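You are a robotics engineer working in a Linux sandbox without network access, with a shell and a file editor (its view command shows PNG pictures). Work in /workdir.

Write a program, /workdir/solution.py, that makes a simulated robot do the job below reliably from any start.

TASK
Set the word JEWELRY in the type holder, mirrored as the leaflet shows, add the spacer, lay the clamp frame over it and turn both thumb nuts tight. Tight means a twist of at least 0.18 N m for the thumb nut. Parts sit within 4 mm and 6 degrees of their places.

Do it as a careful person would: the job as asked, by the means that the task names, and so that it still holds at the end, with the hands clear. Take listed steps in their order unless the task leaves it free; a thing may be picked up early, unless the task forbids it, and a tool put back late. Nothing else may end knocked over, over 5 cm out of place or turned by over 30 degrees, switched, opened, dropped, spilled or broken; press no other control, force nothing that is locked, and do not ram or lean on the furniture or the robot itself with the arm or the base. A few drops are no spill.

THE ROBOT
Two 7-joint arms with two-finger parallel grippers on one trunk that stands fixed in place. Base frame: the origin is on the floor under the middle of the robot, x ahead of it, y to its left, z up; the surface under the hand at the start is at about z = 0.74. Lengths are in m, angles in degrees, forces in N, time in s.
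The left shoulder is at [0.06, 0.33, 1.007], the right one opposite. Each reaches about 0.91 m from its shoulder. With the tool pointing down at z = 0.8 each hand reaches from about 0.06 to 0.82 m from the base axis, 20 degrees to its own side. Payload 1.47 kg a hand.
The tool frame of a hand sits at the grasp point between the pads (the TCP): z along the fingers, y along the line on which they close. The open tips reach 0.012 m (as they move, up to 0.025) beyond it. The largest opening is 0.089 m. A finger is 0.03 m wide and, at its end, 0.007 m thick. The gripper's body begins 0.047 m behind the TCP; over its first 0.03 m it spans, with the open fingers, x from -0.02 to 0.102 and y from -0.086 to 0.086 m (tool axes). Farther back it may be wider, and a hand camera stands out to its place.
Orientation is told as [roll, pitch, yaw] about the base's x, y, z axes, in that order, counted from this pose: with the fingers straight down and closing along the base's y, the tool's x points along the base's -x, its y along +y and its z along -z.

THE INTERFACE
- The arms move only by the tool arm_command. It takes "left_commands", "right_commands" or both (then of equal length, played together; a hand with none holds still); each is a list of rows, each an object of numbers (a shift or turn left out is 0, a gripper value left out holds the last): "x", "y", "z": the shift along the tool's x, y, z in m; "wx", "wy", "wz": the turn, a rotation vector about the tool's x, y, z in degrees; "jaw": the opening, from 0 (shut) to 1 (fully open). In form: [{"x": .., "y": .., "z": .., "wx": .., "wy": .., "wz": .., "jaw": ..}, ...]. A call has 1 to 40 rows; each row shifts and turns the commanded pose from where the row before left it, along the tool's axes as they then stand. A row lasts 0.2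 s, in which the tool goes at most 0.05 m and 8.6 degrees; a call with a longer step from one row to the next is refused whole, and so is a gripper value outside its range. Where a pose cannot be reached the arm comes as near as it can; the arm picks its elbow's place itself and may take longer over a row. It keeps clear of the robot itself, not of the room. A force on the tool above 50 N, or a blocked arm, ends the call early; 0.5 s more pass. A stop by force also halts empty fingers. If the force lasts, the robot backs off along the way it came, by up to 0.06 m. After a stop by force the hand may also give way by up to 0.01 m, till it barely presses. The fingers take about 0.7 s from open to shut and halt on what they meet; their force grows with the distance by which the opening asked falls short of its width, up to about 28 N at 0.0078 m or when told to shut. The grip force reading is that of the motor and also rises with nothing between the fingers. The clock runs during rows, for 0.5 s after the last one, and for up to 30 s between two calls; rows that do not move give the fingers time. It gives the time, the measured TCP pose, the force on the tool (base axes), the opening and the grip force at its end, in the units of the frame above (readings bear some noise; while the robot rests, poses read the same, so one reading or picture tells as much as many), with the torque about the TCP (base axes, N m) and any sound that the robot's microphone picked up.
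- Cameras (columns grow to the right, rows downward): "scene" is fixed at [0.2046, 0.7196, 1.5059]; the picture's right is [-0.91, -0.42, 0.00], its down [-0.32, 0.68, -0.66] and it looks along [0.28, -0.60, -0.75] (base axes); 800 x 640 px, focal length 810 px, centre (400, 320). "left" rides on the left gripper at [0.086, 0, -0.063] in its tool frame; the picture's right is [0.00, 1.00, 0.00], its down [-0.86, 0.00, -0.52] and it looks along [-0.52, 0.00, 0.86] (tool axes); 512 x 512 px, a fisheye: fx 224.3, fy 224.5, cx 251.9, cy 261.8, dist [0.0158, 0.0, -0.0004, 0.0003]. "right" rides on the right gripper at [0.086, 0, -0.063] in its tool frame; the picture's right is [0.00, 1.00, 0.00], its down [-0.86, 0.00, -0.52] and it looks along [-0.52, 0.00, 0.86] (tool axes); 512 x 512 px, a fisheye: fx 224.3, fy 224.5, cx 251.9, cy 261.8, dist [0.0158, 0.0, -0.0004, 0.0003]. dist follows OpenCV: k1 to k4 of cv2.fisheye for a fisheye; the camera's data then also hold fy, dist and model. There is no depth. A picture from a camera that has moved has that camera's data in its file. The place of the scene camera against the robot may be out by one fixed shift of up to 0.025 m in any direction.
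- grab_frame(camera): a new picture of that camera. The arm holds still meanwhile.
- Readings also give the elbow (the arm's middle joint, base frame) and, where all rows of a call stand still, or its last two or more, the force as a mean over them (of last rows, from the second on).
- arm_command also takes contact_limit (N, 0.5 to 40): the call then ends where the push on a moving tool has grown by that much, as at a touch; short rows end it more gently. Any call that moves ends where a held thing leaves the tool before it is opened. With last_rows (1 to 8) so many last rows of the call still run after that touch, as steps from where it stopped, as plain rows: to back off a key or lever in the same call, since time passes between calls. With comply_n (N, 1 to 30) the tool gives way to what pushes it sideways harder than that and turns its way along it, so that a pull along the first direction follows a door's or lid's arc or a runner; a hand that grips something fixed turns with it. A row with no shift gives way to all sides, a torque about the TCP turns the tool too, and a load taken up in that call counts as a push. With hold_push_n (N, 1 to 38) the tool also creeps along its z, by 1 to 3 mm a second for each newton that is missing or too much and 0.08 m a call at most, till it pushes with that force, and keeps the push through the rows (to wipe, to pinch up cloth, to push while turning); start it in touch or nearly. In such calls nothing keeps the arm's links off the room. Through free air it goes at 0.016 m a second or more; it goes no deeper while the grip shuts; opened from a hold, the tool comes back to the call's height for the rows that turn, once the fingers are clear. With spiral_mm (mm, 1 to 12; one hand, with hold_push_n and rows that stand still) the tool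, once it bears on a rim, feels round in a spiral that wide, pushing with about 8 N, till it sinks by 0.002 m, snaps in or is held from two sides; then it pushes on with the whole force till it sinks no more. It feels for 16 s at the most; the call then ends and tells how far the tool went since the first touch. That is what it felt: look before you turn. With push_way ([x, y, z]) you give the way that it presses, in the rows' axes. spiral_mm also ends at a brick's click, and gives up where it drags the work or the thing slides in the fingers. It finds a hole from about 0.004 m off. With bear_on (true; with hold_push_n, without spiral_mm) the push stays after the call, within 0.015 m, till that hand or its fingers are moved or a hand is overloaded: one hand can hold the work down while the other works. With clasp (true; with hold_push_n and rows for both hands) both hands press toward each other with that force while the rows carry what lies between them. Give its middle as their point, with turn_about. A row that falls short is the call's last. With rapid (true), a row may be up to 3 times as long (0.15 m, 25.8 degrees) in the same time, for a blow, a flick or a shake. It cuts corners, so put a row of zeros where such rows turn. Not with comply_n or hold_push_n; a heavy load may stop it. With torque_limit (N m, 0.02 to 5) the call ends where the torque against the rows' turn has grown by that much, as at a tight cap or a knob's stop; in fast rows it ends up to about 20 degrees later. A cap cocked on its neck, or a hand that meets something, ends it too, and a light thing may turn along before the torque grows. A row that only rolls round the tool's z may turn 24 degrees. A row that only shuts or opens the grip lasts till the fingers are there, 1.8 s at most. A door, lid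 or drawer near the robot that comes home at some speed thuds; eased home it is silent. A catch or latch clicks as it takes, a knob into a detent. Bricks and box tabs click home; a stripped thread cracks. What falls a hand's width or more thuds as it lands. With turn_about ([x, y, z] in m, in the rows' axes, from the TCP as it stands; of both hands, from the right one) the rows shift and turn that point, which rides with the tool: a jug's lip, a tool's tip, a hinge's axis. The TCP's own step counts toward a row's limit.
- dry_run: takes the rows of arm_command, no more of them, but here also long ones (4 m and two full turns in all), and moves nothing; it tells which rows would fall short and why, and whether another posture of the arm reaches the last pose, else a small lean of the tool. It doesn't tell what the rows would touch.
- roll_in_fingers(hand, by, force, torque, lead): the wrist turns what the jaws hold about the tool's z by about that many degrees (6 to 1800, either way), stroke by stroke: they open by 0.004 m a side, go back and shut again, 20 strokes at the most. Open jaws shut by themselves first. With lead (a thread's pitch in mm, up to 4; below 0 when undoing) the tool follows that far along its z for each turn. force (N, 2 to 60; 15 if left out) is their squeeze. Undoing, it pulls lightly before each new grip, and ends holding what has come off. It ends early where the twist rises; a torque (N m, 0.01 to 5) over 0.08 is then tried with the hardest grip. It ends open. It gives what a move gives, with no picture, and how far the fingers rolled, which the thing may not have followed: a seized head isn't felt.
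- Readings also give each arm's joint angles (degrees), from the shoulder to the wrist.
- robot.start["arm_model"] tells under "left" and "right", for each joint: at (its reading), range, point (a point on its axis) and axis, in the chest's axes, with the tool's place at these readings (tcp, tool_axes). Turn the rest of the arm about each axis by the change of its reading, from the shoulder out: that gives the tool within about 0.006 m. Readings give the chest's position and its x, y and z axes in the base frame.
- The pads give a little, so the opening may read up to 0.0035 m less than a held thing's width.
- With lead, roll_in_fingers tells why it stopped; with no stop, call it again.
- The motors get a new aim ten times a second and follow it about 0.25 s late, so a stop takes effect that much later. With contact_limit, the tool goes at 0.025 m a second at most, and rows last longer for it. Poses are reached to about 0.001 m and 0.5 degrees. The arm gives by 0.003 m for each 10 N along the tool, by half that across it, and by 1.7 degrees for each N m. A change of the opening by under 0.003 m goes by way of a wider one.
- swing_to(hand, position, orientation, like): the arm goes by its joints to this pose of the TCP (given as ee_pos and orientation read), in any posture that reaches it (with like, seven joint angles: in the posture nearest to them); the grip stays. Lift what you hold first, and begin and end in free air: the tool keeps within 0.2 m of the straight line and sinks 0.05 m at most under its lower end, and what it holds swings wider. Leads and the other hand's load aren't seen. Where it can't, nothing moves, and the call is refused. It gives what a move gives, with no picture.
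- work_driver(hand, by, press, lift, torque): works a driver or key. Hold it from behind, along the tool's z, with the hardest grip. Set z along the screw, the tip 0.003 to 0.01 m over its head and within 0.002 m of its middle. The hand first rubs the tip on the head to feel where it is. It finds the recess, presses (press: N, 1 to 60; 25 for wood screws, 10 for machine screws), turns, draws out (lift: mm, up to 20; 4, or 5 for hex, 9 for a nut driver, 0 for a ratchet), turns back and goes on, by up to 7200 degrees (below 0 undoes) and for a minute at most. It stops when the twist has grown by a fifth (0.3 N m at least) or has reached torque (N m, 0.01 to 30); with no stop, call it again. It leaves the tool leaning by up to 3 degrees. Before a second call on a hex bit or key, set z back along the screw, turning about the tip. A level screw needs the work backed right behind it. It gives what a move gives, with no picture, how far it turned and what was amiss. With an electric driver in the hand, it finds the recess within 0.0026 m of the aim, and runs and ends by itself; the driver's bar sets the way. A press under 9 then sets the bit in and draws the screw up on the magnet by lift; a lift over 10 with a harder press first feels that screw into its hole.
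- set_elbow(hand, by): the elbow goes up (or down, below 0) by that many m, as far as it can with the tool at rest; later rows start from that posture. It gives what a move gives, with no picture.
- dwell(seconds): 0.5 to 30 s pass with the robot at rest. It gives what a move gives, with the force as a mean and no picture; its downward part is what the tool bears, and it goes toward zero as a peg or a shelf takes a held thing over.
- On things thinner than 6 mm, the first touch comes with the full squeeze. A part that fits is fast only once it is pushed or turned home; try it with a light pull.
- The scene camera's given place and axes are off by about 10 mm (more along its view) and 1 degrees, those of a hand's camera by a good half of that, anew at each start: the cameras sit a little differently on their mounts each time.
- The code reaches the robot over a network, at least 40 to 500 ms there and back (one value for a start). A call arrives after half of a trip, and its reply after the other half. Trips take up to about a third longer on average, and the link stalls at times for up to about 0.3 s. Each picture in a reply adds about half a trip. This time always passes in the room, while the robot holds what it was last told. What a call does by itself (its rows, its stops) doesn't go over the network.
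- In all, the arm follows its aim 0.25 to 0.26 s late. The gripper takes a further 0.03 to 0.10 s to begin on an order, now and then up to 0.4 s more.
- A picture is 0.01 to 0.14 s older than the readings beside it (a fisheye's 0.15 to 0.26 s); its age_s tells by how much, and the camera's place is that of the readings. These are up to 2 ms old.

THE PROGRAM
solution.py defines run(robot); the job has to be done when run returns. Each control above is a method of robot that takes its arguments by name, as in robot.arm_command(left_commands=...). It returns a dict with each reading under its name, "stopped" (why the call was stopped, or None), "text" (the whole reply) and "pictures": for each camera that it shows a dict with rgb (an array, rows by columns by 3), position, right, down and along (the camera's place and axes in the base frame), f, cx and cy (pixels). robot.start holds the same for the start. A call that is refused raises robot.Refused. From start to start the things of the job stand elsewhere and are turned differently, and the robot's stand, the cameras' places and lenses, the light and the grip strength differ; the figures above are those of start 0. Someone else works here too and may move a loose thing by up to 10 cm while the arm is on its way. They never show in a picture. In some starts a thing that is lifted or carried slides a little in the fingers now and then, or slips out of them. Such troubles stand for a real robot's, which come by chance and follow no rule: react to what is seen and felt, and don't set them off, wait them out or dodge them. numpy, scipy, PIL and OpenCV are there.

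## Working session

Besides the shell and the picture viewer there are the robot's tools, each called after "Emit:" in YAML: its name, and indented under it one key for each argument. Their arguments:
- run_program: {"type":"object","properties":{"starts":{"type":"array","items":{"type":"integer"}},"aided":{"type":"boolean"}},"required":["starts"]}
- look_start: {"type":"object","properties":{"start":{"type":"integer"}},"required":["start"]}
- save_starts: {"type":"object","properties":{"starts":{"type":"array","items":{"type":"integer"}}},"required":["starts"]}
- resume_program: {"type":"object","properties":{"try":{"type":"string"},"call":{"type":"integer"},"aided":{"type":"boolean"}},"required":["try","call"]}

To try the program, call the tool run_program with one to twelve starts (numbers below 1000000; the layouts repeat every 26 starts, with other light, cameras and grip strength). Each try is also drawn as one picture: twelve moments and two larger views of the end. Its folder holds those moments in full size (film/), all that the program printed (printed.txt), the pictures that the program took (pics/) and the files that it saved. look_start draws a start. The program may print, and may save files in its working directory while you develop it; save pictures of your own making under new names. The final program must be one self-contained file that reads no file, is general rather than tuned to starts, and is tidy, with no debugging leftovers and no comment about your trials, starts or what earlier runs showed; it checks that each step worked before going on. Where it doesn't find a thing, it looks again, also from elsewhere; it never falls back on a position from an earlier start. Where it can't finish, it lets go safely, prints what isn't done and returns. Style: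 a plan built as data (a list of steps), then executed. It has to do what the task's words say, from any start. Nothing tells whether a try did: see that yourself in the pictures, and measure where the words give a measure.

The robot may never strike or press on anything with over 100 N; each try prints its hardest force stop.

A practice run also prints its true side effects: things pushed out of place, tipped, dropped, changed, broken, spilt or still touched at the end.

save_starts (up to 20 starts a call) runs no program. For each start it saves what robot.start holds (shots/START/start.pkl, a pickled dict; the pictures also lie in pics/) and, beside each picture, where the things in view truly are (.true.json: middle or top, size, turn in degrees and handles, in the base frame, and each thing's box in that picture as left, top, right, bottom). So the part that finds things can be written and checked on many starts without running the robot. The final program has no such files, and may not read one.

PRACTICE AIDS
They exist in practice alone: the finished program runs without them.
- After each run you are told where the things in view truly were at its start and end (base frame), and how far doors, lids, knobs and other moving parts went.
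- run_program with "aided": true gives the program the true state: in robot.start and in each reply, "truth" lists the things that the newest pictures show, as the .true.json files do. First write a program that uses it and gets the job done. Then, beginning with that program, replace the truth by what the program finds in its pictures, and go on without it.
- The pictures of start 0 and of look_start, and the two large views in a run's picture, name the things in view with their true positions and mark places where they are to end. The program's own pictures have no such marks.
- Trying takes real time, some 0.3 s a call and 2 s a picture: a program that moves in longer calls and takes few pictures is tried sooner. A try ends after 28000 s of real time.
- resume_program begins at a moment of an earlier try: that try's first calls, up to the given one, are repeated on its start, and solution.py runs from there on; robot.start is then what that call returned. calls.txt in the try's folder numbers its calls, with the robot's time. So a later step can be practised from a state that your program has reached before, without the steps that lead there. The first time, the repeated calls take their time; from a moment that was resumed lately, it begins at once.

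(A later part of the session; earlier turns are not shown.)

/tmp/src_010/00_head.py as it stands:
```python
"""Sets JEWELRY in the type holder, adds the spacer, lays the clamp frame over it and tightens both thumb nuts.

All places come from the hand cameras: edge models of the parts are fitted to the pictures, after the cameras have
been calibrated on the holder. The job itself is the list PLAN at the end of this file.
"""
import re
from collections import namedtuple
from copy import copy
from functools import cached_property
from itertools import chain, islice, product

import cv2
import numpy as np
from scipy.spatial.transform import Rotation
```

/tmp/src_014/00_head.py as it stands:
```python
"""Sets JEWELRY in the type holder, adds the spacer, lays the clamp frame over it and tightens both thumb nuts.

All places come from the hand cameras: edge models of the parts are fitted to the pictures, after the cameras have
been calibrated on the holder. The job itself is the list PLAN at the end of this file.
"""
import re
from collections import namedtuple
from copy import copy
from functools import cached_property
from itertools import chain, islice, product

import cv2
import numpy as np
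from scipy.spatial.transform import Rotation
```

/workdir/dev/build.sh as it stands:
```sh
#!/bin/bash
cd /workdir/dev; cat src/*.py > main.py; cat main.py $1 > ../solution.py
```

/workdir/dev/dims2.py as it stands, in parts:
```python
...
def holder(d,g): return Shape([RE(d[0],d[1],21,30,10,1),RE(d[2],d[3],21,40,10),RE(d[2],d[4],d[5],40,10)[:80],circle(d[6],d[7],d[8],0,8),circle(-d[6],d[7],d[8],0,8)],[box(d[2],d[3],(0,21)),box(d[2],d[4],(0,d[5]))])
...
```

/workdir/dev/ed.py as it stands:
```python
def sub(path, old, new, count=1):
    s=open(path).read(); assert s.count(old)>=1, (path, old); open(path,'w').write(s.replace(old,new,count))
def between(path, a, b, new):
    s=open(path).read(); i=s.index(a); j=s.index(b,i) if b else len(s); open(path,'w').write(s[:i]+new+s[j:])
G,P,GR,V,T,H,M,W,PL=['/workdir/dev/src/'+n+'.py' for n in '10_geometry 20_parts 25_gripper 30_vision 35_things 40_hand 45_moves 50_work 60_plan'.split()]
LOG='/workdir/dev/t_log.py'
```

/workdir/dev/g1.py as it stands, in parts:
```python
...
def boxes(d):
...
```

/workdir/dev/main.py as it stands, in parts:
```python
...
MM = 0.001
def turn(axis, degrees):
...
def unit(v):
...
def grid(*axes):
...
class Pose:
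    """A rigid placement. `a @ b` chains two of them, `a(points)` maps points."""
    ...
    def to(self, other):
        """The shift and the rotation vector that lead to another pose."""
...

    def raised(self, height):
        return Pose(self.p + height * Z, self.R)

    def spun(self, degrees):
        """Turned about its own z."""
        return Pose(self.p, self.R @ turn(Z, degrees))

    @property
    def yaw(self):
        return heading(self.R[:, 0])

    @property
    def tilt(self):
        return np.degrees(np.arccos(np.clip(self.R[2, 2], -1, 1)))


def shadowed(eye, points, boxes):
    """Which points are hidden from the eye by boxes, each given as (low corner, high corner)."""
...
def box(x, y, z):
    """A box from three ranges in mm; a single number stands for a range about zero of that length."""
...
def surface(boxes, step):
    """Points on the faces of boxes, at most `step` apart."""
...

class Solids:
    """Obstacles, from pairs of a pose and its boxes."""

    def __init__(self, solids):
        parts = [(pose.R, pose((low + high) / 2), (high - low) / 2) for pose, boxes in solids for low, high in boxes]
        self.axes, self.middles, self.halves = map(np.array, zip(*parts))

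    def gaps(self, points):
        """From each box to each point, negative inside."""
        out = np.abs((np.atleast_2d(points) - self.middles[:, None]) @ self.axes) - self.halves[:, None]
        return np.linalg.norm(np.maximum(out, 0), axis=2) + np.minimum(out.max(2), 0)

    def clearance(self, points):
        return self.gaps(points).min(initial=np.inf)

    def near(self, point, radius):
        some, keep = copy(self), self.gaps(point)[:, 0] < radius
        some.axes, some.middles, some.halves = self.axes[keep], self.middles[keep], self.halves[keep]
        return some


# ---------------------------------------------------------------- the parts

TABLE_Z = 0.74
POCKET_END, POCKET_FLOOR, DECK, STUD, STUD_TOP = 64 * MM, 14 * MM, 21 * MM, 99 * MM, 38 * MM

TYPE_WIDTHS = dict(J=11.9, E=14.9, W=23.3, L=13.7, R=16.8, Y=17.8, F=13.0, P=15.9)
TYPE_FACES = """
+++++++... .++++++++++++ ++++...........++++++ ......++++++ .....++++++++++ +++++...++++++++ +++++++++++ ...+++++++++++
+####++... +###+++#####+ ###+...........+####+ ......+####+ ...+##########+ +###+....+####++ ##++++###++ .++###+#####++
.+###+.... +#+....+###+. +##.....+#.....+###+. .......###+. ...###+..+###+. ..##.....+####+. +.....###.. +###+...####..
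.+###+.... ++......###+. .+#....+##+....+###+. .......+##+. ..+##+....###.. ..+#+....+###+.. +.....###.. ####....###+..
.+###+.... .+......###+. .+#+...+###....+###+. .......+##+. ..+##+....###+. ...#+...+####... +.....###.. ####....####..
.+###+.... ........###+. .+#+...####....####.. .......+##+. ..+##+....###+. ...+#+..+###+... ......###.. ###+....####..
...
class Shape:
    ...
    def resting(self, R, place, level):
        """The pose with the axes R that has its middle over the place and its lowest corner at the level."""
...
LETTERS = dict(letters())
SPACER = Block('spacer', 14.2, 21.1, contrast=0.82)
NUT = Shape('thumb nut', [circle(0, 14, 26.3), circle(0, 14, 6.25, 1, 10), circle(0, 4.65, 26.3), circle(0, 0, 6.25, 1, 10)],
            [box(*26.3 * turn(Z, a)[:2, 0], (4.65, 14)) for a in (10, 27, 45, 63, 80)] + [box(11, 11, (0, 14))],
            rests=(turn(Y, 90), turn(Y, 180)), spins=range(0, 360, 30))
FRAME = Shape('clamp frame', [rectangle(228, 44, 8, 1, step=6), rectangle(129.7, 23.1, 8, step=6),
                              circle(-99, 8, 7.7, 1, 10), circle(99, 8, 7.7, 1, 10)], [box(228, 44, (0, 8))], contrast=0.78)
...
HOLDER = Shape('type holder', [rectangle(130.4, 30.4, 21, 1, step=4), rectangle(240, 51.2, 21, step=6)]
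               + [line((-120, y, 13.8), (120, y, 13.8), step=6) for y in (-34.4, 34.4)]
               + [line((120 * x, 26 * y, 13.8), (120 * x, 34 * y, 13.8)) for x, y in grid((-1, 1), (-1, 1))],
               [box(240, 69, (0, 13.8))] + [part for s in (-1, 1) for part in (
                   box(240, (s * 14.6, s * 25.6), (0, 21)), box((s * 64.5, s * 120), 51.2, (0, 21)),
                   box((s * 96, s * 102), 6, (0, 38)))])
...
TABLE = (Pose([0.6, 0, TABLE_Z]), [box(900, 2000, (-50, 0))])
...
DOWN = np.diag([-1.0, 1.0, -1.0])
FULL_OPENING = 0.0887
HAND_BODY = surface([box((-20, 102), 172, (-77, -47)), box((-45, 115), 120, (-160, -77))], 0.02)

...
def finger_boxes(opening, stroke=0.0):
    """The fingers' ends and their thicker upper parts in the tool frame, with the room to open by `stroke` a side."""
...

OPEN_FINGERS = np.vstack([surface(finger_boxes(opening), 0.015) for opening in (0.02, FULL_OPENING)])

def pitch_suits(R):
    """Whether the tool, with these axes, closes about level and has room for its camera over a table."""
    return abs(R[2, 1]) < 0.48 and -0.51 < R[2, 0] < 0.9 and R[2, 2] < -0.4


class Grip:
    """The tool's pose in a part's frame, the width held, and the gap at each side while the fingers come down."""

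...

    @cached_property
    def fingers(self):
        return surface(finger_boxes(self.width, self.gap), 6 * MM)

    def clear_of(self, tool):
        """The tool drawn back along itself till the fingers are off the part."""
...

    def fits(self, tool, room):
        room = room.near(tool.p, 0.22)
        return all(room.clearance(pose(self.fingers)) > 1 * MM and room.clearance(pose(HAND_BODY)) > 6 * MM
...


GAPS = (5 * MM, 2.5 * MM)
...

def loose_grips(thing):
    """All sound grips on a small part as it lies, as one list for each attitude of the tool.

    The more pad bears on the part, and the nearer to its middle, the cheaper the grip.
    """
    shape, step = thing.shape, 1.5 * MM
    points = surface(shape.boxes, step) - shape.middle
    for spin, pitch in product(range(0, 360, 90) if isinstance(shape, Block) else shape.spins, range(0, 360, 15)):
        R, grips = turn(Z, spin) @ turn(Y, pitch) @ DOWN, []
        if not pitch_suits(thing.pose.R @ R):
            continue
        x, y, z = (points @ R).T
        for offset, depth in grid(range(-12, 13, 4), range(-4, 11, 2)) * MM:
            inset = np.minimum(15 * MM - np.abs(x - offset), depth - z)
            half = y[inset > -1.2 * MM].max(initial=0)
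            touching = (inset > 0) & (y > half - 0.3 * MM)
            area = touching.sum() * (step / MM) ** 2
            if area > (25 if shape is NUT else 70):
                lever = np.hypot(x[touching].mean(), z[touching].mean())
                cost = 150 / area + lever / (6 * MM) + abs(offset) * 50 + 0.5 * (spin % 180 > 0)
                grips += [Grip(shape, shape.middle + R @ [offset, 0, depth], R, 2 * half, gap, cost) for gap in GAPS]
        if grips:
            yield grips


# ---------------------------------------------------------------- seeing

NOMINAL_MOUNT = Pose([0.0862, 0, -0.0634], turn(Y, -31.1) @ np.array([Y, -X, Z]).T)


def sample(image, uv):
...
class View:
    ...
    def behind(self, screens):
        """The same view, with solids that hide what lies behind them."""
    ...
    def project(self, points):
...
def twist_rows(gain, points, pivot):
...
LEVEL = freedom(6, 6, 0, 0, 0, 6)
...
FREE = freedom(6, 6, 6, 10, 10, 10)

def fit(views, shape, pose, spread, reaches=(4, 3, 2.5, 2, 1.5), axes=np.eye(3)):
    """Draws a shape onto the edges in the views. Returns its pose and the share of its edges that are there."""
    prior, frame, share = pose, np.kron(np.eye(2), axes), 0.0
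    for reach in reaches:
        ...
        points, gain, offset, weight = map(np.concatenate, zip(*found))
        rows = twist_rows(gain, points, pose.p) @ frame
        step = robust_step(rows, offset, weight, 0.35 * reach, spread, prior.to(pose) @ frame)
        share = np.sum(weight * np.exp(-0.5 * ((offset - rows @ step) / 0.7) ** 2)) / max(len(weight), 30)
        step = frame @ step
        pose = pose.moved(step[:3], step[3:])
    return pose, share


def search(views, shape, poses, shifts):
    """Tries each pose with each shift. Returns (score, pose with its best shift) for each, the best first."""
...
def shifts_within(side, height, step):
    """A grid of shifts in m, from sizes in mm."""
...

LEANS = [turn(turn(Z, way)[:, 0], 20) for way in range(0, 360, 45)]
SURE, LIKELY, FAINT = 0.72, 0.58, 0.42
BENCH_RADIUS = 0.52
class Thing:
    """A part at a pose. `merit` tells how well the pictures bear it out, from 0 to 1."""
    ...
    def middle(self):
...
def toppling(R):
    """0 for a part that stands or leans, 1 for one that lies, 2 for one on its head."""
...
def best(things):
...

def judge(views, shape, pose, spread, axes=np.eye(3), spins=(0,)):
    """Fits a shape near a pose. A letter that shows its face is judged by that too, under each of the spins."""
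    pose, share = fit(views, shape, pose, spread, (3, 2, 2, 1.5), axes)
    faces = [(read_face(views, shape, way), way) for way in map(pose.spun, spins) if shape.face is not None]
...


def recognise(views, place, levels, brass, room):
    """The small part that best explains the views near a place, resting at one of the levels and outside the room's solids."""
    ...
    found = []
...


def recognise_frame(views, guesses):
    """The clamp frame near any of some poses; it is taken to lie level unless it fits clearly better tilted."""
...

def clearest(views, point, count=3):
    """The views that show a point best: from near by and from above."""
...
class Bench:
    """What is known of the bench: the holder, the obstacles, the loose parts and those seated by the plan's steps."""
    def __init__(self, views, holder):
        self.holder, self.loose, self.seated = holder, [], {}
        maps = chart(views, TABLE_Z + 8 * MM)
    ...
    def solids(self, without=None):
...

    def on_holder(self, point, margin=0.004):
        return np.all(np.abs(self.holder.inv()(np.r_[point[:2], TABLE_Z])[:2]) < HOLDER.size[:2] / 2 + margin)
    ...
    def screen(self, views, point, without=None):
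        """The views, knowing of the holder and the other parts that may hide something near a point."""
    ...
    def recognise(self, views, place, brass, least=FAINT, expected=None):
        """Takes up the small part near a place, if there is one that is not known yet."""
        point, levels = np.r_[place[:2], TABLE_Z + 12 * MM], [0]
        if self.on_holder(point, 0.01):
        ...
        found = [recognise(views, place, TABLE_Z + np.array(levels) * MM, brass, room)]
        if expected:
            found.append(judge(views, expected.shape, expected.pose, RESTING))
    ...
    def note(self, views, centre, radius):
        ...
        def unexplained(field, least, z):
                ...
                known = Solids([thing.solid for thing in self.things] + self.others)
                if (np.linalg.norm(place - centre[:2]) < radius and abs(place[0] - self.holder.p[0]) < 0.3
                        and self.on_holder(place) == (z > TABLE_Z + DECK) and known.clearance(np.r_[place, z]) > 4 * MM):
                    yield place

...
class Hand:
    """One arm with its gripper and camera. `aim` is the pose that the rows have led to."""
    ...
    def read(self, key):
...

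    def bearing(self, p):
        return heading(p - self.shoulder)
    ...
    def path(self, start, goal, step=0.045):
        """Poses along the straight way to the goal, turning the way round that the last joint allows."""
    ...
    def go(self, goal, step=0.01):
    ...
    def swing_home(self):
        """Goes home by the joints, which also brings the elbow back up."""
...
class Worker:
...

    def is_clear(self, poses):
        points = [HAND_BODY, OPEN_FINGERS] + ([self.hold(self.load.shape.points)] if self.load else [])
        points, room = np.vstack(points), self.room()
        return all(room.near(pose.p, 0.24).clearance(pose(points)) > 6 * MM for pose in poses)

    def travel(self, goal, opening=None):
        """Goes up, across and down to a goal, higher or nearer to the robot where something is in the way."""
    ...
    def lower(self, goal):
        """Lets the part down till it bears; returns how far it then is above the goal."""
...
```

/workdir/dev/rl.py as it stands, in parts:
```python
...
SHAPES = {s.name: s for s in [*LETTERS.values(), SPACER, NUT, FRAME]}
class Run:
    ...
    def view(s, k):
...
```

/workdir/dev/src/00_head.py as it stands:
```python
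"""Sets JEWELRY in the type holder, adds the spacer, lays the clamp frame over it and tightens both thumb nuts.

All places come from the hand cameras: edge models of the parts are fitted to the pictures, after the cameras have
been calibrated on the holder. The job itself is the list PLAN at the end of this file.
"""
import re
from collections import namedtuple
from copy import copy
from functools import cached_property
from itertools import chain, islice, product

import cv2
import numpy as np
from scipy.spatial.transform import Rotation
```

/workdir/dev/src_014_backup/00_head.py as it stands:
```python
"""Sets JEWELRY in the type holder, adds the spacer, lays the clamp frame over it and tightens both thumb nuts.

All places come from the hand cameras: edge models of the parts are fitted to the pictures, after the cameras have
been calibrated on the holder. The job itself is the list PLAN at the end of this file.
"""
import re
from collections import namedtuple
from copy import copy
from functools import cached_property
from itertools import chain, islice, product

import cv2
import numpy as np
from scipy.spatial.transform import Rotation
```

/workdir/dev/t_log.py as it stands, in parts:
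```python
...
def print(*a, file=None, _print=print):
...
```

```bash
cd /workdir/dev; cat > /tmp/e1.py <<'EOF'
import sys; sys.path.insert(0,'/workdir/dev')
from ed import *
between(G,'class Solids:',None,'''class Solids:
    """Boxes in space, from pairs of a pose and its boxes."""

    def __init__(self, solids):
        parts = [(pose.R, pose((low + high) / 2), (high - low) / 2) for pose, boxes in solids for low, high in boxes]
        self.axes, self.middles, self.halves = map(np.array, zip(*parts))

    def gaps(self, points):
        """From each box to each point, negative inside."""
        out = np.abs((np.atleast_2d(points) - self.middles[:, None]) @ self.axes) - self.halves[:, None]
        return np.linalg.norm(np.maximum(out, 0), axis=2) + np.minimum(out.max(2), 0)

    def clearance(self, points):
        return self.gaps(points).min()

    def gap_to(self, pose, boxes):
        """The least gap to other boxes at a pose, each pair taken along the axis that parts it best."""
        low, high = np.swapaxes(boxes, 0, 1)
        own = self.axes.transpose(0, 2, 1)
        crossed = unit(np.cross(own[:, :, None], pose.R.T)).reshape(-1, 9, 3)
        ways = np.concatenate([own, np.broadcast_to(pose.R.T, own.shape), crossed], 1)
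        apart = np.abs(ways @ (self.middles[..., None] - pose((low + high) / 2).T))
        reach = np.abs(ways @ self.axes) @ self.halves[..., None] + np.abs(ways @ pose.R) @ (high - low).T / 2
        return (apart - reach).max(1).min()

    def tops(self, place, margin):
        """The heights of the boxes that lie over or under a place, or within a margin of it."""
        level = np.c_[np.tile(place[:2], (len(self.middles), 1)), self.middles[:, 2]]
        tops = self.middles[:, 2] + (np.abs(self.axes[:, 2]) * self.halves).sum(1)
        return tops[self.gaps(level).diagonal() < margin]


''')
sub(GR,'HAND_BODY = surface([box((-20, 102), 172, (-77, -47)), box((-45, 115), 120, (-160, -77))], 0.02)','HAND_BODY = [box((-20, 102), 172, (-77, -47)), box((-45, 115), 120, (-160, -77))]')
sub(GR,'OPEN_FINGERS = np.vstack([surface(finger_boxes(opening), 0.015) for opening in (0.02, FULL_OPENING)])','WHOLE_HAND = HAND_BODY + finger_boxes(0.02) + finger_boxes(FULL_OPENING)')
sub(GR,'''    @cached_property
    def fingers(self):
        return surface(finger_boxes(self.width, self.gap), 6 * MM)

''','')
between(GR,'        room = room.near(tool.p, 0.22)','\n\nGAPS','''        fingers = finger_boxes(self.width, self.gap)
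        return all(room.gap_to(pose, fingers) > 1 * MM and room.gap_to(pose, HAND_BODY) > 6 * MM
                   for pose in (tool, self.clear_of(tool)))
''')
sub(GR,'abs(R[2, 1]) < 0.48','abs(R[2, 1]) < 0.58')
between(GR,'def loose_grips(thing):',None,'''def loose_grips(thing):
    """All sound grips on a part as it lies, as one list for each attitude of the tool.

    The more pad bears on the part, and the nearer to its middle, the cheaper the grip.
    """
    shape, step = thing.shape, 1.5 * MM
    points = surface(shape.boxes, step) - shape.middle
    closings = [(turn(Z, spin), 0) for spin in shape.spins] + [(turn(X, way), 2) for way in (90, -90)]
    if isinstance(shape, Block):
        closings += [(turn(Z, way), 0.5) for way in (90, -90)]
    for (closing, extra), pitch in product(closings, range(0, 360, 15)):
        R, grips = closing @ turn(Y, pitch) @ DOWN, []
        if not pitch_suits(thing.pose.R @ R):
            continue
        x, y, z = (points @ R).T
        for offset, depth in grid(range(-20, 21, 4), range(-6, 11, 2)) * MM:
            inset = np.minimum(15 * MM - np.abs(x - offset), depth - z)
            faces = y[inset > -1.2 * MM].min(initial=0), y[inset > -1.2 * MM].max(initial=0)
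            touching = min(((inset > 0) & (np.abs(y - face) < 0.3 * MM) for face in faces), key=np.sum)
            area = touching.sum() * (step / MM) ** 2
            if area > (25 if shape is NUT else 50):
                lever = np.hypot(x[touching].mean(), z[touching].mean())
                cost = 150 / area + lever / (6 * MM) + abs(offset) * 50 + extra
                tips = shape.middle + R @ [offset, np.mean(faces), depth]
                grips += [Grip(shape, tips, R, np.ptp(faces), gap, cost) for gap in GAPS]
        if grips:
            yield grips


''')
between(W,'    def is_clear(self, poses):','    def travel','''    def is_clear(self, poses):
        room, load = self.room(), [(self.hold, self.load.shape.boxes)] if self.load else []
        return all(room.gap_to(pose @ at, boxes) > 5 * MM for pose in poses for at, boxes in [(Pose(), WHOLE_HAND)] + load)

''')
EOF
python3 /tmp/e1.py; ./build.sh t_log.py; cat > /tmp/s4.py <<'EOF'
import sys; sys.path.insert(0,'/workdir/dev')
from rl import *
import main
def spread(n):
    k=np.arange(n)+0.5
    return [turn(Z,137.5*i)@turn(Y,np.degrees(np.arccos(1-2*i/n)))@turn(Z,-137.5*i) for i in k]
for name,at,ks,sh in (('014_start4',[0.593,0.053,0.771],(52,53),'E'),('014_start4',[0.593,0.053,0.771],(54,55,56,57),'E'),('014_start9',[0.540,-0.099,0.770],(28,29),'J'),('014_start9',[0.540,-0.099,0.770],(30,31,32,33),'J'),('014_start11',[0.559,-0.083,0.769],(33,34),'E')):
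    r=Run(name); views=[r.view(k) for k in ks]; v=views[0]; shape=LETTERS[sh]
    screens=[(v.holder,HOLDER.boxes)]+[t.solid for t in v.seated]
    views=[w.behind(screens) for w in clearest(views,np.array(at))]
    place=np.array(at)+[0.003,-0.002,0]
    for n,ds,st in ((100,15,2),(60,20,2.5)):
        t0=time.time()
        side=np.arange(-8,8.1,st)*MM; shifts=grid(side,side,np.arange(0,40,st)*MM)
        poses=[shape.resting(R@turn(Z,a),place,TABLE_Z) for R in spread(n) for a in range(0,180,ds)]
        rk=search([w.behind([]) for w in views],shape,poses,shifts); t1=time.time()
        res=[judge(views,shape,fit(views,shape,p,FREE,(5,4))[0],FREE,spins=(0,180)) for _,p in rk[:30]]
        b=best(res)
        print(name,ks,n,'t %.1f %.1f'%(t1-t0,time.time()-t1),'best %.2f'%b.merit,(b.middle-at)*1e3,'tilt %.0f'%b.pose.tilt,'good ranks',[i for i,t in enumerate(res) if t.merit>b.merit-0.05], 'others %.2f'%max([t.merit for t in res if abs(t.pose.tilt-b.pose.tilt)>8]+[0]))
EOF
python3 /tmp/s4.py
```

```text
014_start4 (52, 53) 100 t 5.8 0.3 best 0.68 [ 0.35 -0.32 -0.45] tilt 73 good ranks [4] others 0.52
014_start4 (52, 53) 60 t 1.4 0.4 best 0.68 [ 0.35 -0.32 -0.45] tilt 73 good ranks [1, 6] others 0.45
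014_start4 (54, 55, 56, 57) 100 t 7.3 0.5 best 0.72 [ 0.08 -0.47 -0.08] tilt 73 good ranks [3] others 0.56
014_start4 (54, 55, 56, 57) 60 t 2.3 0.6 best 0.72 [ 0.07 -0.47 -0.06] tilt 73 good ranks [1, 15] others 0.54
014_start9 (28, 29) 100 t 6.6 0.3 best 0.73 [ 0.54  0.3  -0.19] tilt 75 good ranks [2, 26] others 0.63
014_start9 (28, 29) 60 t 1.5 0.3 best 0.73 [ 0.55  0.31 -0.23] tilt 75 good ranks [0] others 0.63
014_start9 (30, 31, 32, 33) 100 t 9.1 0.4 best 0.75 [0.18 0.58 0.28] tilt 75 good ranks [5, 24] others 0.58
014_start9 (30, 31, 32, 33) 60 t 2.3 0.4 best 0.75 [0.19 0.58 0.27] tilt 75 good ranks [0] others 0.58
014_start11 (33, 34) 100 t 6.1 0.3 best 0.81 [0.33 0.08 0.15] tilt 90 good ranks [4, 5, 8, 29] others 0.46
014_start11 (33, 34) 60 t 1.5 0.3 best 0.81 [0.34 0.08 0.15] tilt 90 good ranks [1, 3, 23] others 0.54
```

```bash
cd /workdir/dev; cat > /tmp/e2.py <<'EOF'
import sys; sys.path.insert(0,'/workdir/dev')
from ed import *
sub(T,"LEANS = [turn(turn(Z, way)[:, 0], 20) for way in range(0, 360, 45)]\n","TILTS = [turn(Z, 137.5 * k) @ turn(Y, np.degrees(np.arccos(1 - k / 50))) for k in range(101)]\n")
between(T,'def recognise(views, place, levels, brass, room):','def recognise_frame','''def at_rest(views, shape, rests, place, levels):
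    """Fits of a shape near a place, lying in one of its ways of rest on one of the levels."""
    side = np.arange(-8, 8.1, 1.6) * MM
    poses = [shape.resting(turn(Z, yaw) @ rest, place, 0) for rest in rests
             for yaw in range(0, 360 if toppling(rest) == 1 else 1 if shape is NUT else 180, 12)]
    ranking = search(views, shape, poses, grid(side, side, levels))[:1 + len(rests)]
    return [judge(views, shape, pose, LEVEL, spins=(0, 180)) for _, pose in ranking]


def askew(views, shapes, place, levels):
    """Fits of shapes of about one size near a place, in any attitude and at any height up to the highest level."""
    side, model = np.arange(-7.5, 8, 2.5) * MM, shapes[len(shapes) // 2]
    poses = [model.resting(tilt @ turn(Z, spin), place, 0) for tilt in TILTS for spin in range(0, 1 if model is NUT else 180, 20)]
    ranking = search(views, model, poses, grid(side, side, np.arange(min(levels), max(levels) + 4 * MM, 2.5 * MM)))
    fits = sorted((fit(views, model, pose, FREE, (5, 4, 3, 2)) for _, pose in ranking[:len(poses) // 10]), key=itemgetter(1))
    found = [judge(views, shape, pose, FREE, spins=(0, 180)) for pose, _ in fits[-3:] for shape in shapes]
    return [Thing(thing.shape, thing.pose, thing.merit - 0.04) for thing in found]


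def recognise(views, place, levels, brass, room):
    """The small part that best explains the views near a place, outside the room's solids. Likely poses come first."""
    families = [[LETTERS[name] for name in names] for names in ('JFL', 'EPRY', 'W')] + [[NUT]] if brass else [[SPACER]]
    shapes, found = list(chain(*families)), []
    for stage in ((at_rest(views, shape, shape.rests[:1], place, levels) for shape in shapes),
                  (at_rest(views, shape, shape.rests[1:], place, levels) for shape in shapes),
                  (askew(views, family, place, levels) for family in families)):
        found += [thing for thing in chain(*stage) if room.clearance(thing.pose(thing.shape.points)) > -3 * MM]
        if best(found).merit > SURE:
            break
    return best(found)


''')
sub(T,'''def judge(views, shape, pose, spread, axes=np.eye(3), spins=(0,)):''','''def judge(views, shape, pose, spread, spins=(0,)):''')
sub(T,'(3, 2, 2, 1.5), axes)','(3, 2, 2, 1.5))')
sub(V,'reaches=(4, 3, 2.5, 2, 1.5), axes=np.eye(3)):','reaches=(4, 3, 2.5, 2, 1.5)):')
sub(V,'prior, frame, share = pose, np.kron(np.eye(2), axes), 0.0','prior, share = pose, 0.0')
sub(V,'rows = twist_rows(gain, points, pose.p) @ frame','rows = twist_rows(gain, points, pose.p)')
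sub(V,'prior.to(pose) @ frame)','prior.to(pose))')
sub(V,'        step = frame @ step\n','')
sub('/workdir/dev/src/00_head.py','from itertools import chain, islice, product\n','from itertools import chain, islice, product\nfrom operator import itemgetter\n')
between(T,"        point, levels = np.r_[place[:2], TABLE_Z + 12 * MM], [0]","        if expected:",'''        levels = np.unique(self.ground().tops(place, 0.02).round(4))
        point = np.r_[place[:2], min(levels[-1], TABLE_Z + DECK) + 12 * MM]
        room = Solids([TABLE, (self.holder, HOLDER.boxes)] + [thing.solid for thing in self.seated.values()])
        views = self.screen(clearest(views, point), point)
        found = [recognise(views, place, levels, brass, room)]
''')
sub(T,'''    def on_holder(self''','''    def ground(self):
        """All that a small part may come to rest on."""
        frames = [thing for thing in self.loose if thing.shape is FRAME]
        return Solids([TABLE, (self.holder, HOLDER.boxes), *self.boards]
                      + [thing.solid for thing in chain(frames, self.seated.values())])

    def on_holder(self''')
sub(T,'''                if (np.linalg.norm(place - centre[:2]) < radius and abs(place[0] - self.holder.p[0]) < 0.3
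                        and self.on_holder(place) == (z > TABLE_Z + DECK) and known.clearance(np.r_[place, z]) > 4 * MM):
''','''                raised = self.ground().tops(place, 4 * MM).max(initial=0) > TABLE_Z + 13 * MM
                if (np.linalg.norm(place - centre[:2]) < radius and abs(place[0] - self.holder.p[0]) < 0.3
                        and raised == (z > TABLE_Z + DECK) and known.clearance(np.r_[place, z]) > 4 * MM):
''')
sub(T,'''        self.holder, self.loose, self.seated = holder, [], {}''','''        self.holder, self.loose, self.seated = holder, [], {}''')
EOF
python3 /tmp/e2.py; ./build.sh t_log.py; sed -n 1,200p b4.py | head -50; ls ../runs
```

```text
from data import *
ims=[]
for s in STARTS:
    V,H,hol=load(s); S=[v for v in V if v.tag in('survey','calib')]
    sp=np.array([t for v in S for t in v.truth if t['name']=='spacer'][0]['centre'])
    vs=clearest(S,sp)+[v for v in V if isinstance(v.tag,tuple) and v.tag[0]=='spacer']
    vs=(vs+vs)[:5]
    ims+=[show(v,None,sp,40,2) for v in vs]
sheet(ims,10)
003_start6
004_start0
005_start0
006_start18
006_start6
006_start7
007_start0
008_start0
008_start10
008_start17
008_start18
008_start20
008_start3
008_start6
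008_start7
009_start0
009_start5
010_start1
010_start10
010_start3
010_start6
011_start1
012_start1
013_start10
013_start17
013_start18
013_start2
013_start20
013_start3
013_start6
013_start7
014_start11
014_start4
014_start8
014_start9
015_start12
015_start13
015_start14
015_start15
```

```bash
cd /workdir/dev; cat > o1.py <<'EOF'
"""Bench from the survey views of logged runs against truth."""
from rl import *
import main
calls=[0]; _a=main.askew
def a(*x): calls[0]+=1; return _a(*x)
main.askew=a
for name in sys.argv[1:]:
    r=Run(name); n=[k for k,l in enumerate(r.log) if l['holder']][0]
    views=[r.view(k) for k in range(n)]; t0=time.time(); calls[0]=0
    b=Bench(views,r.view(n).holder)
    truth={}
    for v in views:
        for t in v.truth: truth[(t['name'],tuple(np.round(t['centre'],2)))]=t
    out=[]
    for t in truth.values():
        nm=t['name'].replace(' type','').lower()
        if nm in [s.lower() for s in SHAPES]:
            m=min(b.loose,key=lambda x:np.linalg.norm(x.middle-t['centre'])); d=np.linalg.norm(m.middle-t['centre'])*1e3
            if d>2.5 or m.shape.name.lower()!=nm or m.merit<SURE-.06 or t['tilt']>3: out.append('%s t%d->%s m%.2f d%.1f t%d'%(nm,t['tilt'],m.shape.name,m.merit,d,m.pose.tilt))
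    print(name,'n',len(b.loose),'%.0fs'%(time.time()-t0),'askew',calls[0],out,flush=True)
EOF
(python3 o1.py 013_start10 013_start17 013_start18 013_start2 013_start20 013_start3 010_start1 > /tmp/o1a.txt 2>&1 &  python3 o1.py 013_start6 013_start7 014_start11 014_start4 014_start8 014_start9 > /tmp/o1b.txt 2>&1; wait); cat /tmp/o1a.txt /tmp/o1b.txt
```

```text
Still running in the background as job /tmp/bash_jobs.1000/72a3321dd6f0 (pid 5104).
```

```bash
cat /tmp/o1a.txt /tmp/o1b.txt; ls /tmp/bash_jobs.1000/72a3321dd6f0; cat /tmp/bash_jobs.1000/72a3321dd6f0/rc 2>/dev/null; ps aux | grep -E "o1.py" | head; nproc; env | grep -i -E "omp|blas|thread"
```

```text
013_start10 n 6 177s askew 50 ['letter j t0->letter J m0.46 d146.5 t87', 'letter e t0->letter P m0.43 d2.6 t90', 'letter w t0->letter P m0.53 d96.0 t1', 'letter e t0->letter L m0.48 d166.6 t17', 'letter l t0->clamp frame m0.83 d150.2 t0', 'letter r t0->letter P m0.53 d2.7 t1', 'letter y t0->letter L m0.48 d151.6 t17', 'spacer t0->letter P m0.43 d50.6 t90', 'thumb nut t0->letter L m0.47 d2.2 t90', 'thumb nut t0->letter P m0.53 d70.5 t1', 'letter f t0->letter L m0.48 d3.1 t17', 'letter p t0->letter J m0.46 d5.8 t87']
013_start17 n 9 180s askew 47 ['letter j t0->letter F m0.53 d0.4 t145', 'letter e t0->letter L m0.46 d10.8 t101', 'letter w t0->letter W m0.50 d0.5 t93', 'letter l t0->letter J m0.49 d6.4 t2', 'letter y t19->letter W m0.50 d93.7 t93', 'spacer t0->letter W m0.50 d55.8 t93', 'thumb nut t0->letter W m0.50 d113.4 t93', 'thumb nut t0->clamp frame m0.85 d152.6 t0', 'letter f t0->letter J m0.45 d3.6 t108', 'letter p t0->letter L m0.44 d10.2 t89']
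013_start18 n 8 168s askew 50 ['letter j t0->letter Y m0.51 d62.8 t82', 'letter e t0->spacer m0.59 d4.6 t98', 'letter w t24->letter Y m0.51 d4.5 t82', 'letter e t0->letter E m0.46 d6.6 t92', 'letter l t0->letter E m0.61 d1.3 t3', 'letter r t0->letter E m0.61 d53.1 t3', 'letter y t0->letter Y m0.63 d0.7 t0', 'spacer t0->letter E m0.61 d204.2 t3', 'thumb nut t0->clamp frame m0.82 d73.2 t0', 'thumb nut t0->letter E m0.61 d123.5 t3', 'letter f t0->letter F m0.42 d9.3 t112', 'letter p t0->letter E m0.46 d7.0 t140']
013_start2 n 9 100s askew 51 ['letter j t0->letter R m0.74 d68.7 t2', 'letter e t0->letter E m0.47 d4.8 t15', 'letter e t0->letter Y m0.46 d4.2 t0', 'letter l t0->letter L m0.44 d4.6 t85', 'letter y t0->letter F m0.52 d91.1 t85', 'spacer t0->clamp frame m0.85 d119.2 t0', 'thumb nut t0->thumb nut m0.69 d4.5 t176', 'thumb nut t0->letter L m0.44 d100.0 t85', 'letter f t0->letter F m0.52 d2.4 t85', 'letter p t0->letter L m0.50 d10.5 t73']
013_start20 n 10 94s askew 49 ['letter j t90->letter J m0.47 d22.1 t92', 'letter e t0->letter F m0.47 d1.7 t102', 'letter w t0->letter J m0.50 d4.5 t96', 'letter e t0->letter J m0.42 d6.2 t109', 'letter l t0->letter F m0.46 d9.2 t35', 'letter y t0->letter Y m0.51 d5.7 t16', 'spacer t0->clamp frame m0.82 d202.1 t0', 'thumb nut t0->letter R m0.79 d48.9 t0', 'thumb nut t0->letter R m0.79 d79.4 t0', 'letter f t0->letter L m0.50 d9.2 t101', 'letter p t0->letter E m0.51 d3.1 t18']
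013_start3 n 8 95s askew 47 ['letter j t0->letter L m0.53 d55.5 t100', 'letter e t0->letter R m0.83 d138.8 t0', 'letter e t0->letter F m0.55 d1.6 t103', 'letter l t0->letter L m0.47 d5.0 t40', 'letter y t15->letter L m0.51 d15.0 t112', 'spacer t0->letter R m0.83 d220.8 t0', 'thumb nut t0->letter R m0.83 d159.6 t0', 'thumb nut t0->clamp frame m0.68 d189.5 t0', 'letter f t0->letter J m0.43 d6.1 t124', 'letter p t0->letter L m0.53 d3.4 t100']
010_start1 n 7 116s askew 50 ['letter j t0->letter L m0.50 d73.6 t143', 'letter e t0->clamp frame m0.91 d130.1 t0', 'letter w t0->letter E m0.46 d12.5 t130', 'letter e t0->letter L m0.50 d9.2 t143', 'letter l t0->letter J m0.59 d128.9 t0', 'letter r t0->letter J m0.59 d3.1 t0', 'letter y t0->letter Y m0.51 d8.2 t110', 'spacer t0->clamp frame m0.91 d128.5 t0', 'thumb nut t0->clamp frame m0.91 d88.4 t0', 'thumb nut t0->clamp frame m0.91 d267.9 t0', 'letter f t0->letter Y m0.46 d5.3 t86', 'letter p t0->letter W m0.49 d6.9 t102']
013_start6 n 9 184s askew 47 ['letter e t0->letter L m0.47 d171.3 t48', 'letter w t0->letter Y m0.59 d2.4 t0', 'letter e t0->letter L m0.63 d2.4 t4', 'letter l t90->letter L m0.52 d10.0 t135', 'letter r t0->letter L m0.52 d6.3 t78', 'letter y t0->thumb nut m0.85 d115.1 t0', 'spacer t0->letter L m0.63 d123.9 t4', 'thumb nut t0->letter L m0.63 d75.3 t4', 'letter f t0->letter L m0.47 d9.0 t48', 'letter p t0->letter L m0.49 d1.8 t93']
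013_start7 n 9 180s askew 49 ['letter j t0->letter Y m0.57 d66.1 t101', 'letter e t0->letter F m0.58 d2.5 t76', 'letter e t90->letter W m0.42 d6.2 t102', 'letter l t0->letter L m0.50 d1.0 t85', 'letter r t0->letter L m0.46 d9.5 t101', 'letter y t0->letter Y m0.57 d2.5 t101', 'spacer t0->letter L m0.46 d91.6 t101', 'thumb nut t0->clamp frame m0.89 d156.4 t0', 'thumb nut t0->letter L m0.46 d167.4 t101', 'letter f t0->letter J m0.43 d7.6 t119', 'letter p t0->letter P m0.47 d12.4 t0']
014_start11 n 5 154s askew 50 ['letter j t0->letter L m0.61 d145.9 t17', 'letter e t0->letter J m0.43 d138.9 t148', 'letter w t0->letter L m0.61 d90.3 t17', 'letter e t0->letter L m0.64 d3.9 t7', 'letter l t0->letter J m0.43 d205.8 t148', 'letter y t0->letter L m0.61 d148.6 t17', 'spacer t0->letter L m0.61 d213.1 t17', 'thumb nut t0->clamp frame m0.84 d172.4 t0', 'thumb nut t0->clamp frame m0.84 d193.6 t0', 'letter f t0->letter J m0.43 d2.0 t148', 'letter p t0->letter L m0.61 d4.2 t17']
014_start4 n 8 103s askew 50 ['letter e t0->letter Y m0.47 d52.9 t172', 'letter w t0->letter E m0.49 d3.2 t71', 'letter l t0->clamp frame m0.81 d139.8 t0', 'letter r t0->letter L m0.46 d1.1 t95', 'letter y t0->letter L m0.46 d7.7 t66', 'spacer t0->spacer m0.65 d2.4 t12', 'thumb nut t0->letter E m0.73 d71.1 t1', 'thumb nut t0->letter E m0.49 d100.0 t71', 'letter f t0->letter L m0.46 d105.2 t66', 'letter p t0->letter Y m0.47 d3.4 t172']
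014_start8 n 7 81s askew 42 ['letter j t0->letter R m0.49 d66.2 t87', 'letter e t0->letter P m0.80 d84.7 t0', 'letter w t0->letter W m0.43 d6.9 t157', 'letter e t0->letter W m0.43 d52.0 t157', 'letter l t0->letter Y m0.43 d6.0 t166', 'letter r t0->letter R m0.49 d2.5 t87', 'spacer t0->letter Y m0.43 d176.6 t166', 'thumb nut t0->clamp frame m0.82 d271.0 t0', 'letter f t0->letter Y m0.43 d108.7 t166']
014_start9 n 8 92s askew 50 ['letter j t0->letter R m0.45 d157.1 t98', 'letter e t0->letter F m0.69 d0.7 t2', 'letter w t0->letter Y m0.44 d3.3 t4', 'letter e t0->letter R m0.45 d7.4 t98', 'letter l t0->letter L m0.61 d1.9 t7', 'letter r t0->letter L m0.43 d54.0 t89', 'letter y t0->letter L m0.43 d6.5 t89', 'spacer t0->letter Y m0.44 d89.8 t4', 'thumb nut t0->letter Y m0.44 d131.5 t4', 'thumb nut t0->letter Y m0.44 d142.7 t4', 'letter f t0->letter F m0.59 d7.0 t4', 'letter p t0->letter Y m0.46 d6.4 t118']
pid
rc
stderr
stdout
waiter
0
agent     5246  0.0  0.0   4320  2656 ?        S    20:56   0:00 grep -E o1.py
2
```

```bash
cd /workdir/dev; cat > /tmp/e3.py <<'EOF'
import sys; sys.path.insert(0,'/workdir/dev')
from ed import *
sub(T,"shape.resting(turn(Z, yaw) @ rest, place, 0) for rest in rests","shape.resting(turn(Z, yaw) @ rest, place, levels.mean()) for rest in rests")
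sub(T,"grid(side, side, levels))[:1 + len(rests)]","grid(side, side, levels - levels.mean()))[:1 + len(rests)]")
between(T,"    side, model = np.arange(-7.5","    fits = sorted(",'''    model = shapes[len(shapes) // 2]
    poses = [model.resting(tilt @ turn(Z, spin), place, (levels[0] + levels[-1]) / 2 + 1 * MM)
             for tilt in TILTS for spin in range(0, 1 if model is NUT else 180, 20)]
    ranking = search(views, model, poses, shifts_within(8, np.ptp(levels) / 2 / MM + 2.5, 2.5))
''')
sub(T,"in any attitude and at any height up to the highest level.","in any attitude and at any height between the levels.")
EOF
python3 /tmp/e3.py; ./build.sh t_log.py; export OMP_NUM_THREADS=1 OPENBLAS_NUM_THREADS=1; (timeout 500 python3 o1.py 013_start10 013_start17 013_start18 013_start2 013_start20 013_start3 010_start1 > /tmp/o1a.txt 2>&1 &  timeout 500 python3 o1.py 013_start6 013_start7 014_start11 014_start4 014_start8 014_start9 > /tmp/o1b.txt 2>&1; wait); cut -c1-260 /tmp/o1a.txt /tmp/o1b.txt
```

```text
013_start10 n 13 28s askew 4 []
013_start17 n 13 38s askew 9 ['letter y t19->letter Y m0.79 d0.8 t18']
013_start18 n 13 40s askew 9 ['letter w t24->letter W m0.75 d0.2 t24']
013_start2 n 14 28s askew 4 []
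013_start20 n 13 28s askew 4 ['letter j t90->letter J m0.75 d1.0 t89']
013_start3 n 13 48s askew 13 ['letter y t15->letter Y m0.76 d0.8 t14', 'thumb nut t0->thumb nut m0.65 d0.2 t0']
010_start1 n 13 30s askew 5 []
013_start6 n 14 31s askew 6 ['letter l t90->letter L m0.83 d0.7 t90']
013_start7 n 13 28s askew 4 ['letter e t90->letter E m0.80 d0.3 t89']
014_start11 n 13 30s askew 5 []
014_start4 n 13 46s askew 13 []
014_start8 n 13 27s askew 4 []
014_start9 n 14 26s askew 4 []
```

```bash
cd /workdir/dev; cat > o2.py <<'EOF'
from rl import *
import main
_r=Bench.recognise
def rec(b,views,place,brass,*a,**k):
    t0=time.time(); _add=b.add; got=[]
    b.add=lambda t,l:(got.append(t),_add(t,l))[1]
    r=_r(b,views,place,brass,*a,**k); del b.add
    t=got[0]
    if t.merit<0.74: print('   ',np.round(place,3),'brass' if brass else 'pale','%.1fs'%(time.time()-t0),t.shape and t.shape.name,'%.2f'%t.merit,t.shape and (t.middle.round(3),round(t.pose.tilt)),'ADDED' if r.shape else '')
    return r
Bench.recognise=rec
for name in sys.argv[1:]:
    r=Run(name); n=[k for k,l in enumerate(r.log) if l['holder']][0]
    print(name,'before',len(r.log[n]['loose']),'holder',r.view(n).holder.p); b=Bench([r.view(k) for k in range(n)],r.view(n).holder)
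EOF
export OMP_NUM_THREADS=1 OPENBLAS_NUM_THREADS=1; (timeout 300 python3 o2.py 013_start2 013_start6 > /tmp/o1a.txt 2>&1 &  timeout 300 python3 o2.py 014_start9 013_start10 > /tmp/o1b.txt 2>&1; wait); cut -c1-200 /tmp/o1a.txt /tmp/o1b.txt
```

```text
013_start2 before 13 holder [ 0.53 -0.05  0.74]
    [ 0.53 -0.3 ] pale 4.1s spacer 0.61 (array([ 0.55, -0.31,  0.75]), 41) ADDED
    [ 0.54 -0.37] pale 3.8s spacer 0.56 (array([ 0.55, -0.36,  0.75]), 90) 
    [ 0.38 -0.32] pale 3.9s spacer 0.45 (array([ 0.37, -0.33,  0.75]), 43) 
    [ 0.38 -0.39] pale 3.8s spacer 0.40 (array([ 0.37, -0.39,  0.75]), 180) 
013_start6 before 13 holder [0.63 0.05 0.74]
    [ 0.77 -0.08] pale 2.4s spacer 0.67 (array([ 0.77, -0.08,  0.75]), 0) ADDED
    [ 0.67 -0.17] pale 3.6s spacer 0.48 (array([ 0.68, -0.17,  0.75]), 180) 
    [ 0.9  -0.26] pale 2.2s spacer 0.39 (array([ 0.88, -0.26,  0.75]), 101) 
    [ 0.57 -0.31] pale 3.5s spacer 0.52 (array([ 0.57, -0.3 ,  0.75]), 104) 
    [0.74 0.28] pale 2.6s spacer 0.63 (array([0.74, 0.28, 0.76]), 119) ADDED
    [ 0.54 -0.25] pale 3.7s spacer 0.52 (array([ 0.53, -0.26,  0.75]), 128) 
014_start9 before 14 holder [ 0.53 -0.05  0.74]
    [ 0.68 -0.46] pale 2.3s spacer 0.46 (array([ 0.68, -0.47,  0.75]), 180) 
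    [ 0.72 -0.37] pale 3.5s spacer 0.44 (array([ 0.73, -0.37,  0.75]), 180) 
    [ 0.58 -0.31] pale 3.4s spacer 0.44 (array([ 0.59, -0.31,  0.75]), 90) 
    [ 0.75 -0.31] pale 3.5s spacer 0.67 (array([ 0.76, -0.32,  0.75]), 180) ADDED
013_start10 before 13 holder [ 0.53 -0.05  0.74]
    [ 0.62 -0.2 ] pale 4.2s spacer 0.43 (array([ 0.63, -0.2 ,  0.77]), 32) 
    [ 0.47 -0.2 ] pale 4.3s spacer 0.46 (array([ 0.47, -0.2 ,  0.75]), 149) 
    [ 0.63 -0.27] pale 4.0s spacer 0.50 (array([ 0.62, -0.26,  0.75]), 170) 
    [ 0.47 -0.27] pale 3.9s spacer 0.41 (array([ 0.46, -0.27,  0.75]), 180) 
```

```bash
cd /workdir/dev; cat > o3.py <<'EOF'
from rl import *
def col(views,p):
    pts=p+shifts_within(4,4,4)
    return np.median(np.vstack([sample(v.tint,v.project(pts)) for v in views]),0)
for name in sys.argv[1:]:
    r=Run(name); n=[k for k,l in enumerate(r.log) if l['holder']][0]
    V=[r.view(k) for k in range(n)]; out=[]
    sp=[t for v in V for t in v.truth if t['name']=='spacer'][0]['centre']
    out.append(col(clearest(V,np.array(sp)),np.array(sp)))
    for k,l in enumerate(r.log):
        if l['step'] and 'spacer' in l['step'] and 'inspect' in l['tag'] and len(out)<3: out.append(col([r.view(k)],np.array(sp)))
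    F={'013_start2':[[0.55,-0.31,0.75],[0.55,-0.36,0.75],[0.37,-0.33,0.75]],'013_start6':[[0.74,0.28,0.76],[0.57,-0.3,0.75],[0.53,-0.26,0.75]],'014_start9':[[0.76,-0.32,0.75]]}.get(name,[])
    print(name,np.round(sp,2),*out,'| false',*[col(clearest(V,np.array(p)),np.array(p)) for p in F])
EOF
timeout 500 python3 o3.py 013_start2 013_start6 014_start9 013_start10 013_start17 013_start18 013_start20 013_start3 013_start7 010_start1 014_start4 014_start8 014_start11
```

```text
013_start2 [ 0.54 -0.26  0.75] [ 0.   -0.   -0.19] [0.04 0.04 0.  ] [ 0.03  0.02 -0.07] | false [-0.02 -0.02 -0.81] [-0.   -0.02 -0.65] [ 0.06  0.05 -0.62]
013_start6 [ 0.77 -0.08  0.75] [ 0.01  0.01 -0.17] [0.04 0.03 0.05] [0.04 0.04 0.02] | false [ 0.25  0.38 -0.31] [ 0.01 -0.02 -0.85] [ 0.04  0.04 -0.36]
014_start9 [ 0.61 -0.14  0.75] [0.01 0.01 0.22] | false [ 0.04  0.06 -0.49]
013_start10 [ 0.66 -0.14  0.75] [ 0.02 -0.01  0.28] [0.02 0.   0.01] [ 0.01 -0.01 -0.24] | false
013_start17 [0.67 0.13 0.75] [ 0.01 -0.    0.14] [ 0.03  0.03 -0.05] [0.03 0.02 0.13] | false
013_start18 [ 0.5  -0.04  0.75] [ 0.02 -0.01  0.32] [0.03 0.03 0.03] [0.03 0.02 0.13] | false
013_start20 [ 0.68 -0.22  0.75] [ 0.01 -0.    0.04] [0.03 0.03 0.11] [ 0.02  0.01 -0.04] | false
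013_start3 [0.61 0.02 0.75] [0.01 0.01 0.19] [ 0.02  0.03 -0.13] [0.03 0.02 0.14] | false
013_start7 [0.7  0.18 0.75] [0.01 0.01 0.06] [ 0.03  0.03 -0.06] [0.03 0.   0.18] | false
010_start1 [ 0.7  -0.38  0.75] [ 0.02 -0.01 -0.07] [0.02 0.02 0.1 ] [ 0.02  0.01 -0.13] | false
014_start4 [ 0.66 -0.1   0.75] [0.01 0.   0.1 ] | false
014_start8 [0.49 0.   0.75] [ 0.   -0.    0.52] | false
014_start11 [ 0.7  -0.02  0.75] [ 0.   -0.01 -0.05] | false
```

```bash
cd /workdir/dev; cat > /tmp/e4.py <<'EOF'
import sys; sys.path.insert(0,'/workdir/dev')
from ed import *
sub(T,'''def recognise(views, place, levels, brass, room):
    """The small part that best explains the views near a place, outside the room's solids. Likely poses come first."""
''','''def is_pale(views, point):
    """Whether the views show a light grey round a point."""
    points = point + shifts_within(4, 4, 4)
    red, yellow, light = np.median(np.vstack([sample(view.tint, view.project(points)) for view in views]), 0)
    return max(abs(red), abs(yellow)) < 0.18 and light > -0.45


def recognise(views, place, levels, brass, room):
    """The small part that best explains the views near a place, outside the room's solids. Likely poses come first."""
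''')
sub(T,'''if room.clearance(thing.pose(thing.shape.points)) > -3 * MM]
''','''if room.clearance(thing.pose(thing.shape.points)) > -3 * MM
                  and (brass or is_pale(views, thing.middle))]
''')
between(T,'    def ground(self):','    def on_holder','''    def bases(self):
        """The solids of the job that a small part may come to rest on."""
        frames = [thing for thing in self.loose if thing.shape is FRAME]
        return [TABLE, (self.holder, HOLDER.boxes)] + [thing.solid for thing in chain(frames, self.seated.values())]

    def levels(self, place, margin):
        """The heights at which a small part may rest at or near a place, the lowest first."""
        return np.unique(np.r_[TABLE_Z, Solids(self.bases() + self.boards).tops(place, margin)].round(4))

''')
sub(T,"levels = np.unique(self.ground().tops(place, 0.02).round(4))","levels = self.levels(place, 0.02)")
sub(T,"        room = Solids([TABLE, (self.holder, HOLDER.boxes)] + [thing.solid for thing in self.seated.values()])\n","")
sub(T,"recognise(views, place, levels, brass, room)]\n        if expected","recognise(views, place, levels, brass, Solids(self.bases()))]\n        if expected")
sub(T,"self.ground().tops(place, 4 * MM).max(initial=0) >","self.levels(place, 4 * MM)[-1] >")

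# posture
between(H,'    @property\n    def elbow_swing','    def bearing','''    @property
    def elbow_swing(self):
        return abs(self.read('joint angles')[2])

    @property
    def is_contorted(self):
        """Whether the elbow has swung far aside or the wrist has turned over."""
        return self.elbow_swing > 35 or abs(self.read('joint angles')[4]) > 80

''')
EOF
python3 /tmp/e4.py; ./build.sh t_log.py; cat > t_exp.py <<'EOF'

def run(robot):
    h = Hand(robot, 'left' if abs(robot.start['left_ee_pos'][1] - 0.46) > 0.02 else 'right')
    def say(t): print(t, h.name, h.pose.p.round(3), h.read('joint angles').round(), h.read('elbow'), h.reply['time'], h.reply.get('stopped'))
    say('start')
    h.go(Pose([*h.aim.p[:2], 0.93], h.aim.R), 0.04); say('raised')
    try:
        h.swing_home(); say('home')
    except robot.Refused as e: print('REFUSED', e)
EOF
./build.sh t_exp.py; for r in 014_start8 013_start20 013_start10; do echo $r; grep -A1 -E " (206.1|209.6|715.4|538.8) +felt" ../runs/$r/log.txt | cut -c1-150; done; awk '$2>603 && $2<607' ../runs/014_start8/calls.txt | paste -s;  awk '$2>205 && $2<211' ../runs/014_start8/calls.txt | paste -s; awk '$2>208 && $2<215' ../runs/013_start20/calls.txt | paste -s
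```

```text
014_start8
 206.1   felt True [  97.1 -106.6    1.7] r[ 14.2  -6.1 -45.5] F[-0.4 -0.2  1.6] J[  91   40  -42  126  172   37 -147]
 209.1 STEP set the letter J at place 1 call 84
--
 538.8   felt True [  97.9 -106.2    1.1] r[-5.6 14.2 44.1] F[ 0.1 -0.4  0.3] J[ 28  48  20 133   5 -59 -17]
 541.7 STEP set the letter L at place 5 call 236
013_start20
 209.6   felt False [  83.8 -101.7   26. ] r[ 55.8 -77.1  55.3] F[-0.1  0.6 -0.1] J[-63 -57 134 139  42 -32  36]
 209.6   picked letter J m0.65 at [420.2 -80.4 745.7] y-103 t90 width 20.6 hold err [-0.4  0.  -0.4] F[-0.1  0.6 -0.1] J[-63 -57 134 139  42 -32  36]
013_start10
 715.4   felt False [  26.9 -101.1   27.6] r[ 73.3 -66.5  73. ] F[ 1.1  0.5 -0.9] J[  18   12   33  155 -126   55  162]
 715.4   picked letter E m0.61 at [420.1 -79.2 747.2] y114 t90 width 20.7 hold err [-1.3  0.   0.8] F[ 1.1  0.5 -0.9] J[  18   12   33  155 -126   55 
345 603.2 s grab_frame	346 603.7 s dry_run	347 605.9 s arm_command	348 606.2 s grab_frame
117 206.1 s arm_command	118 207.3 s arm_command	119 209.1 s arm_command	120 209.4 s dry_run
105 209.6 s arm_command	106 209.9 s dry_run
```

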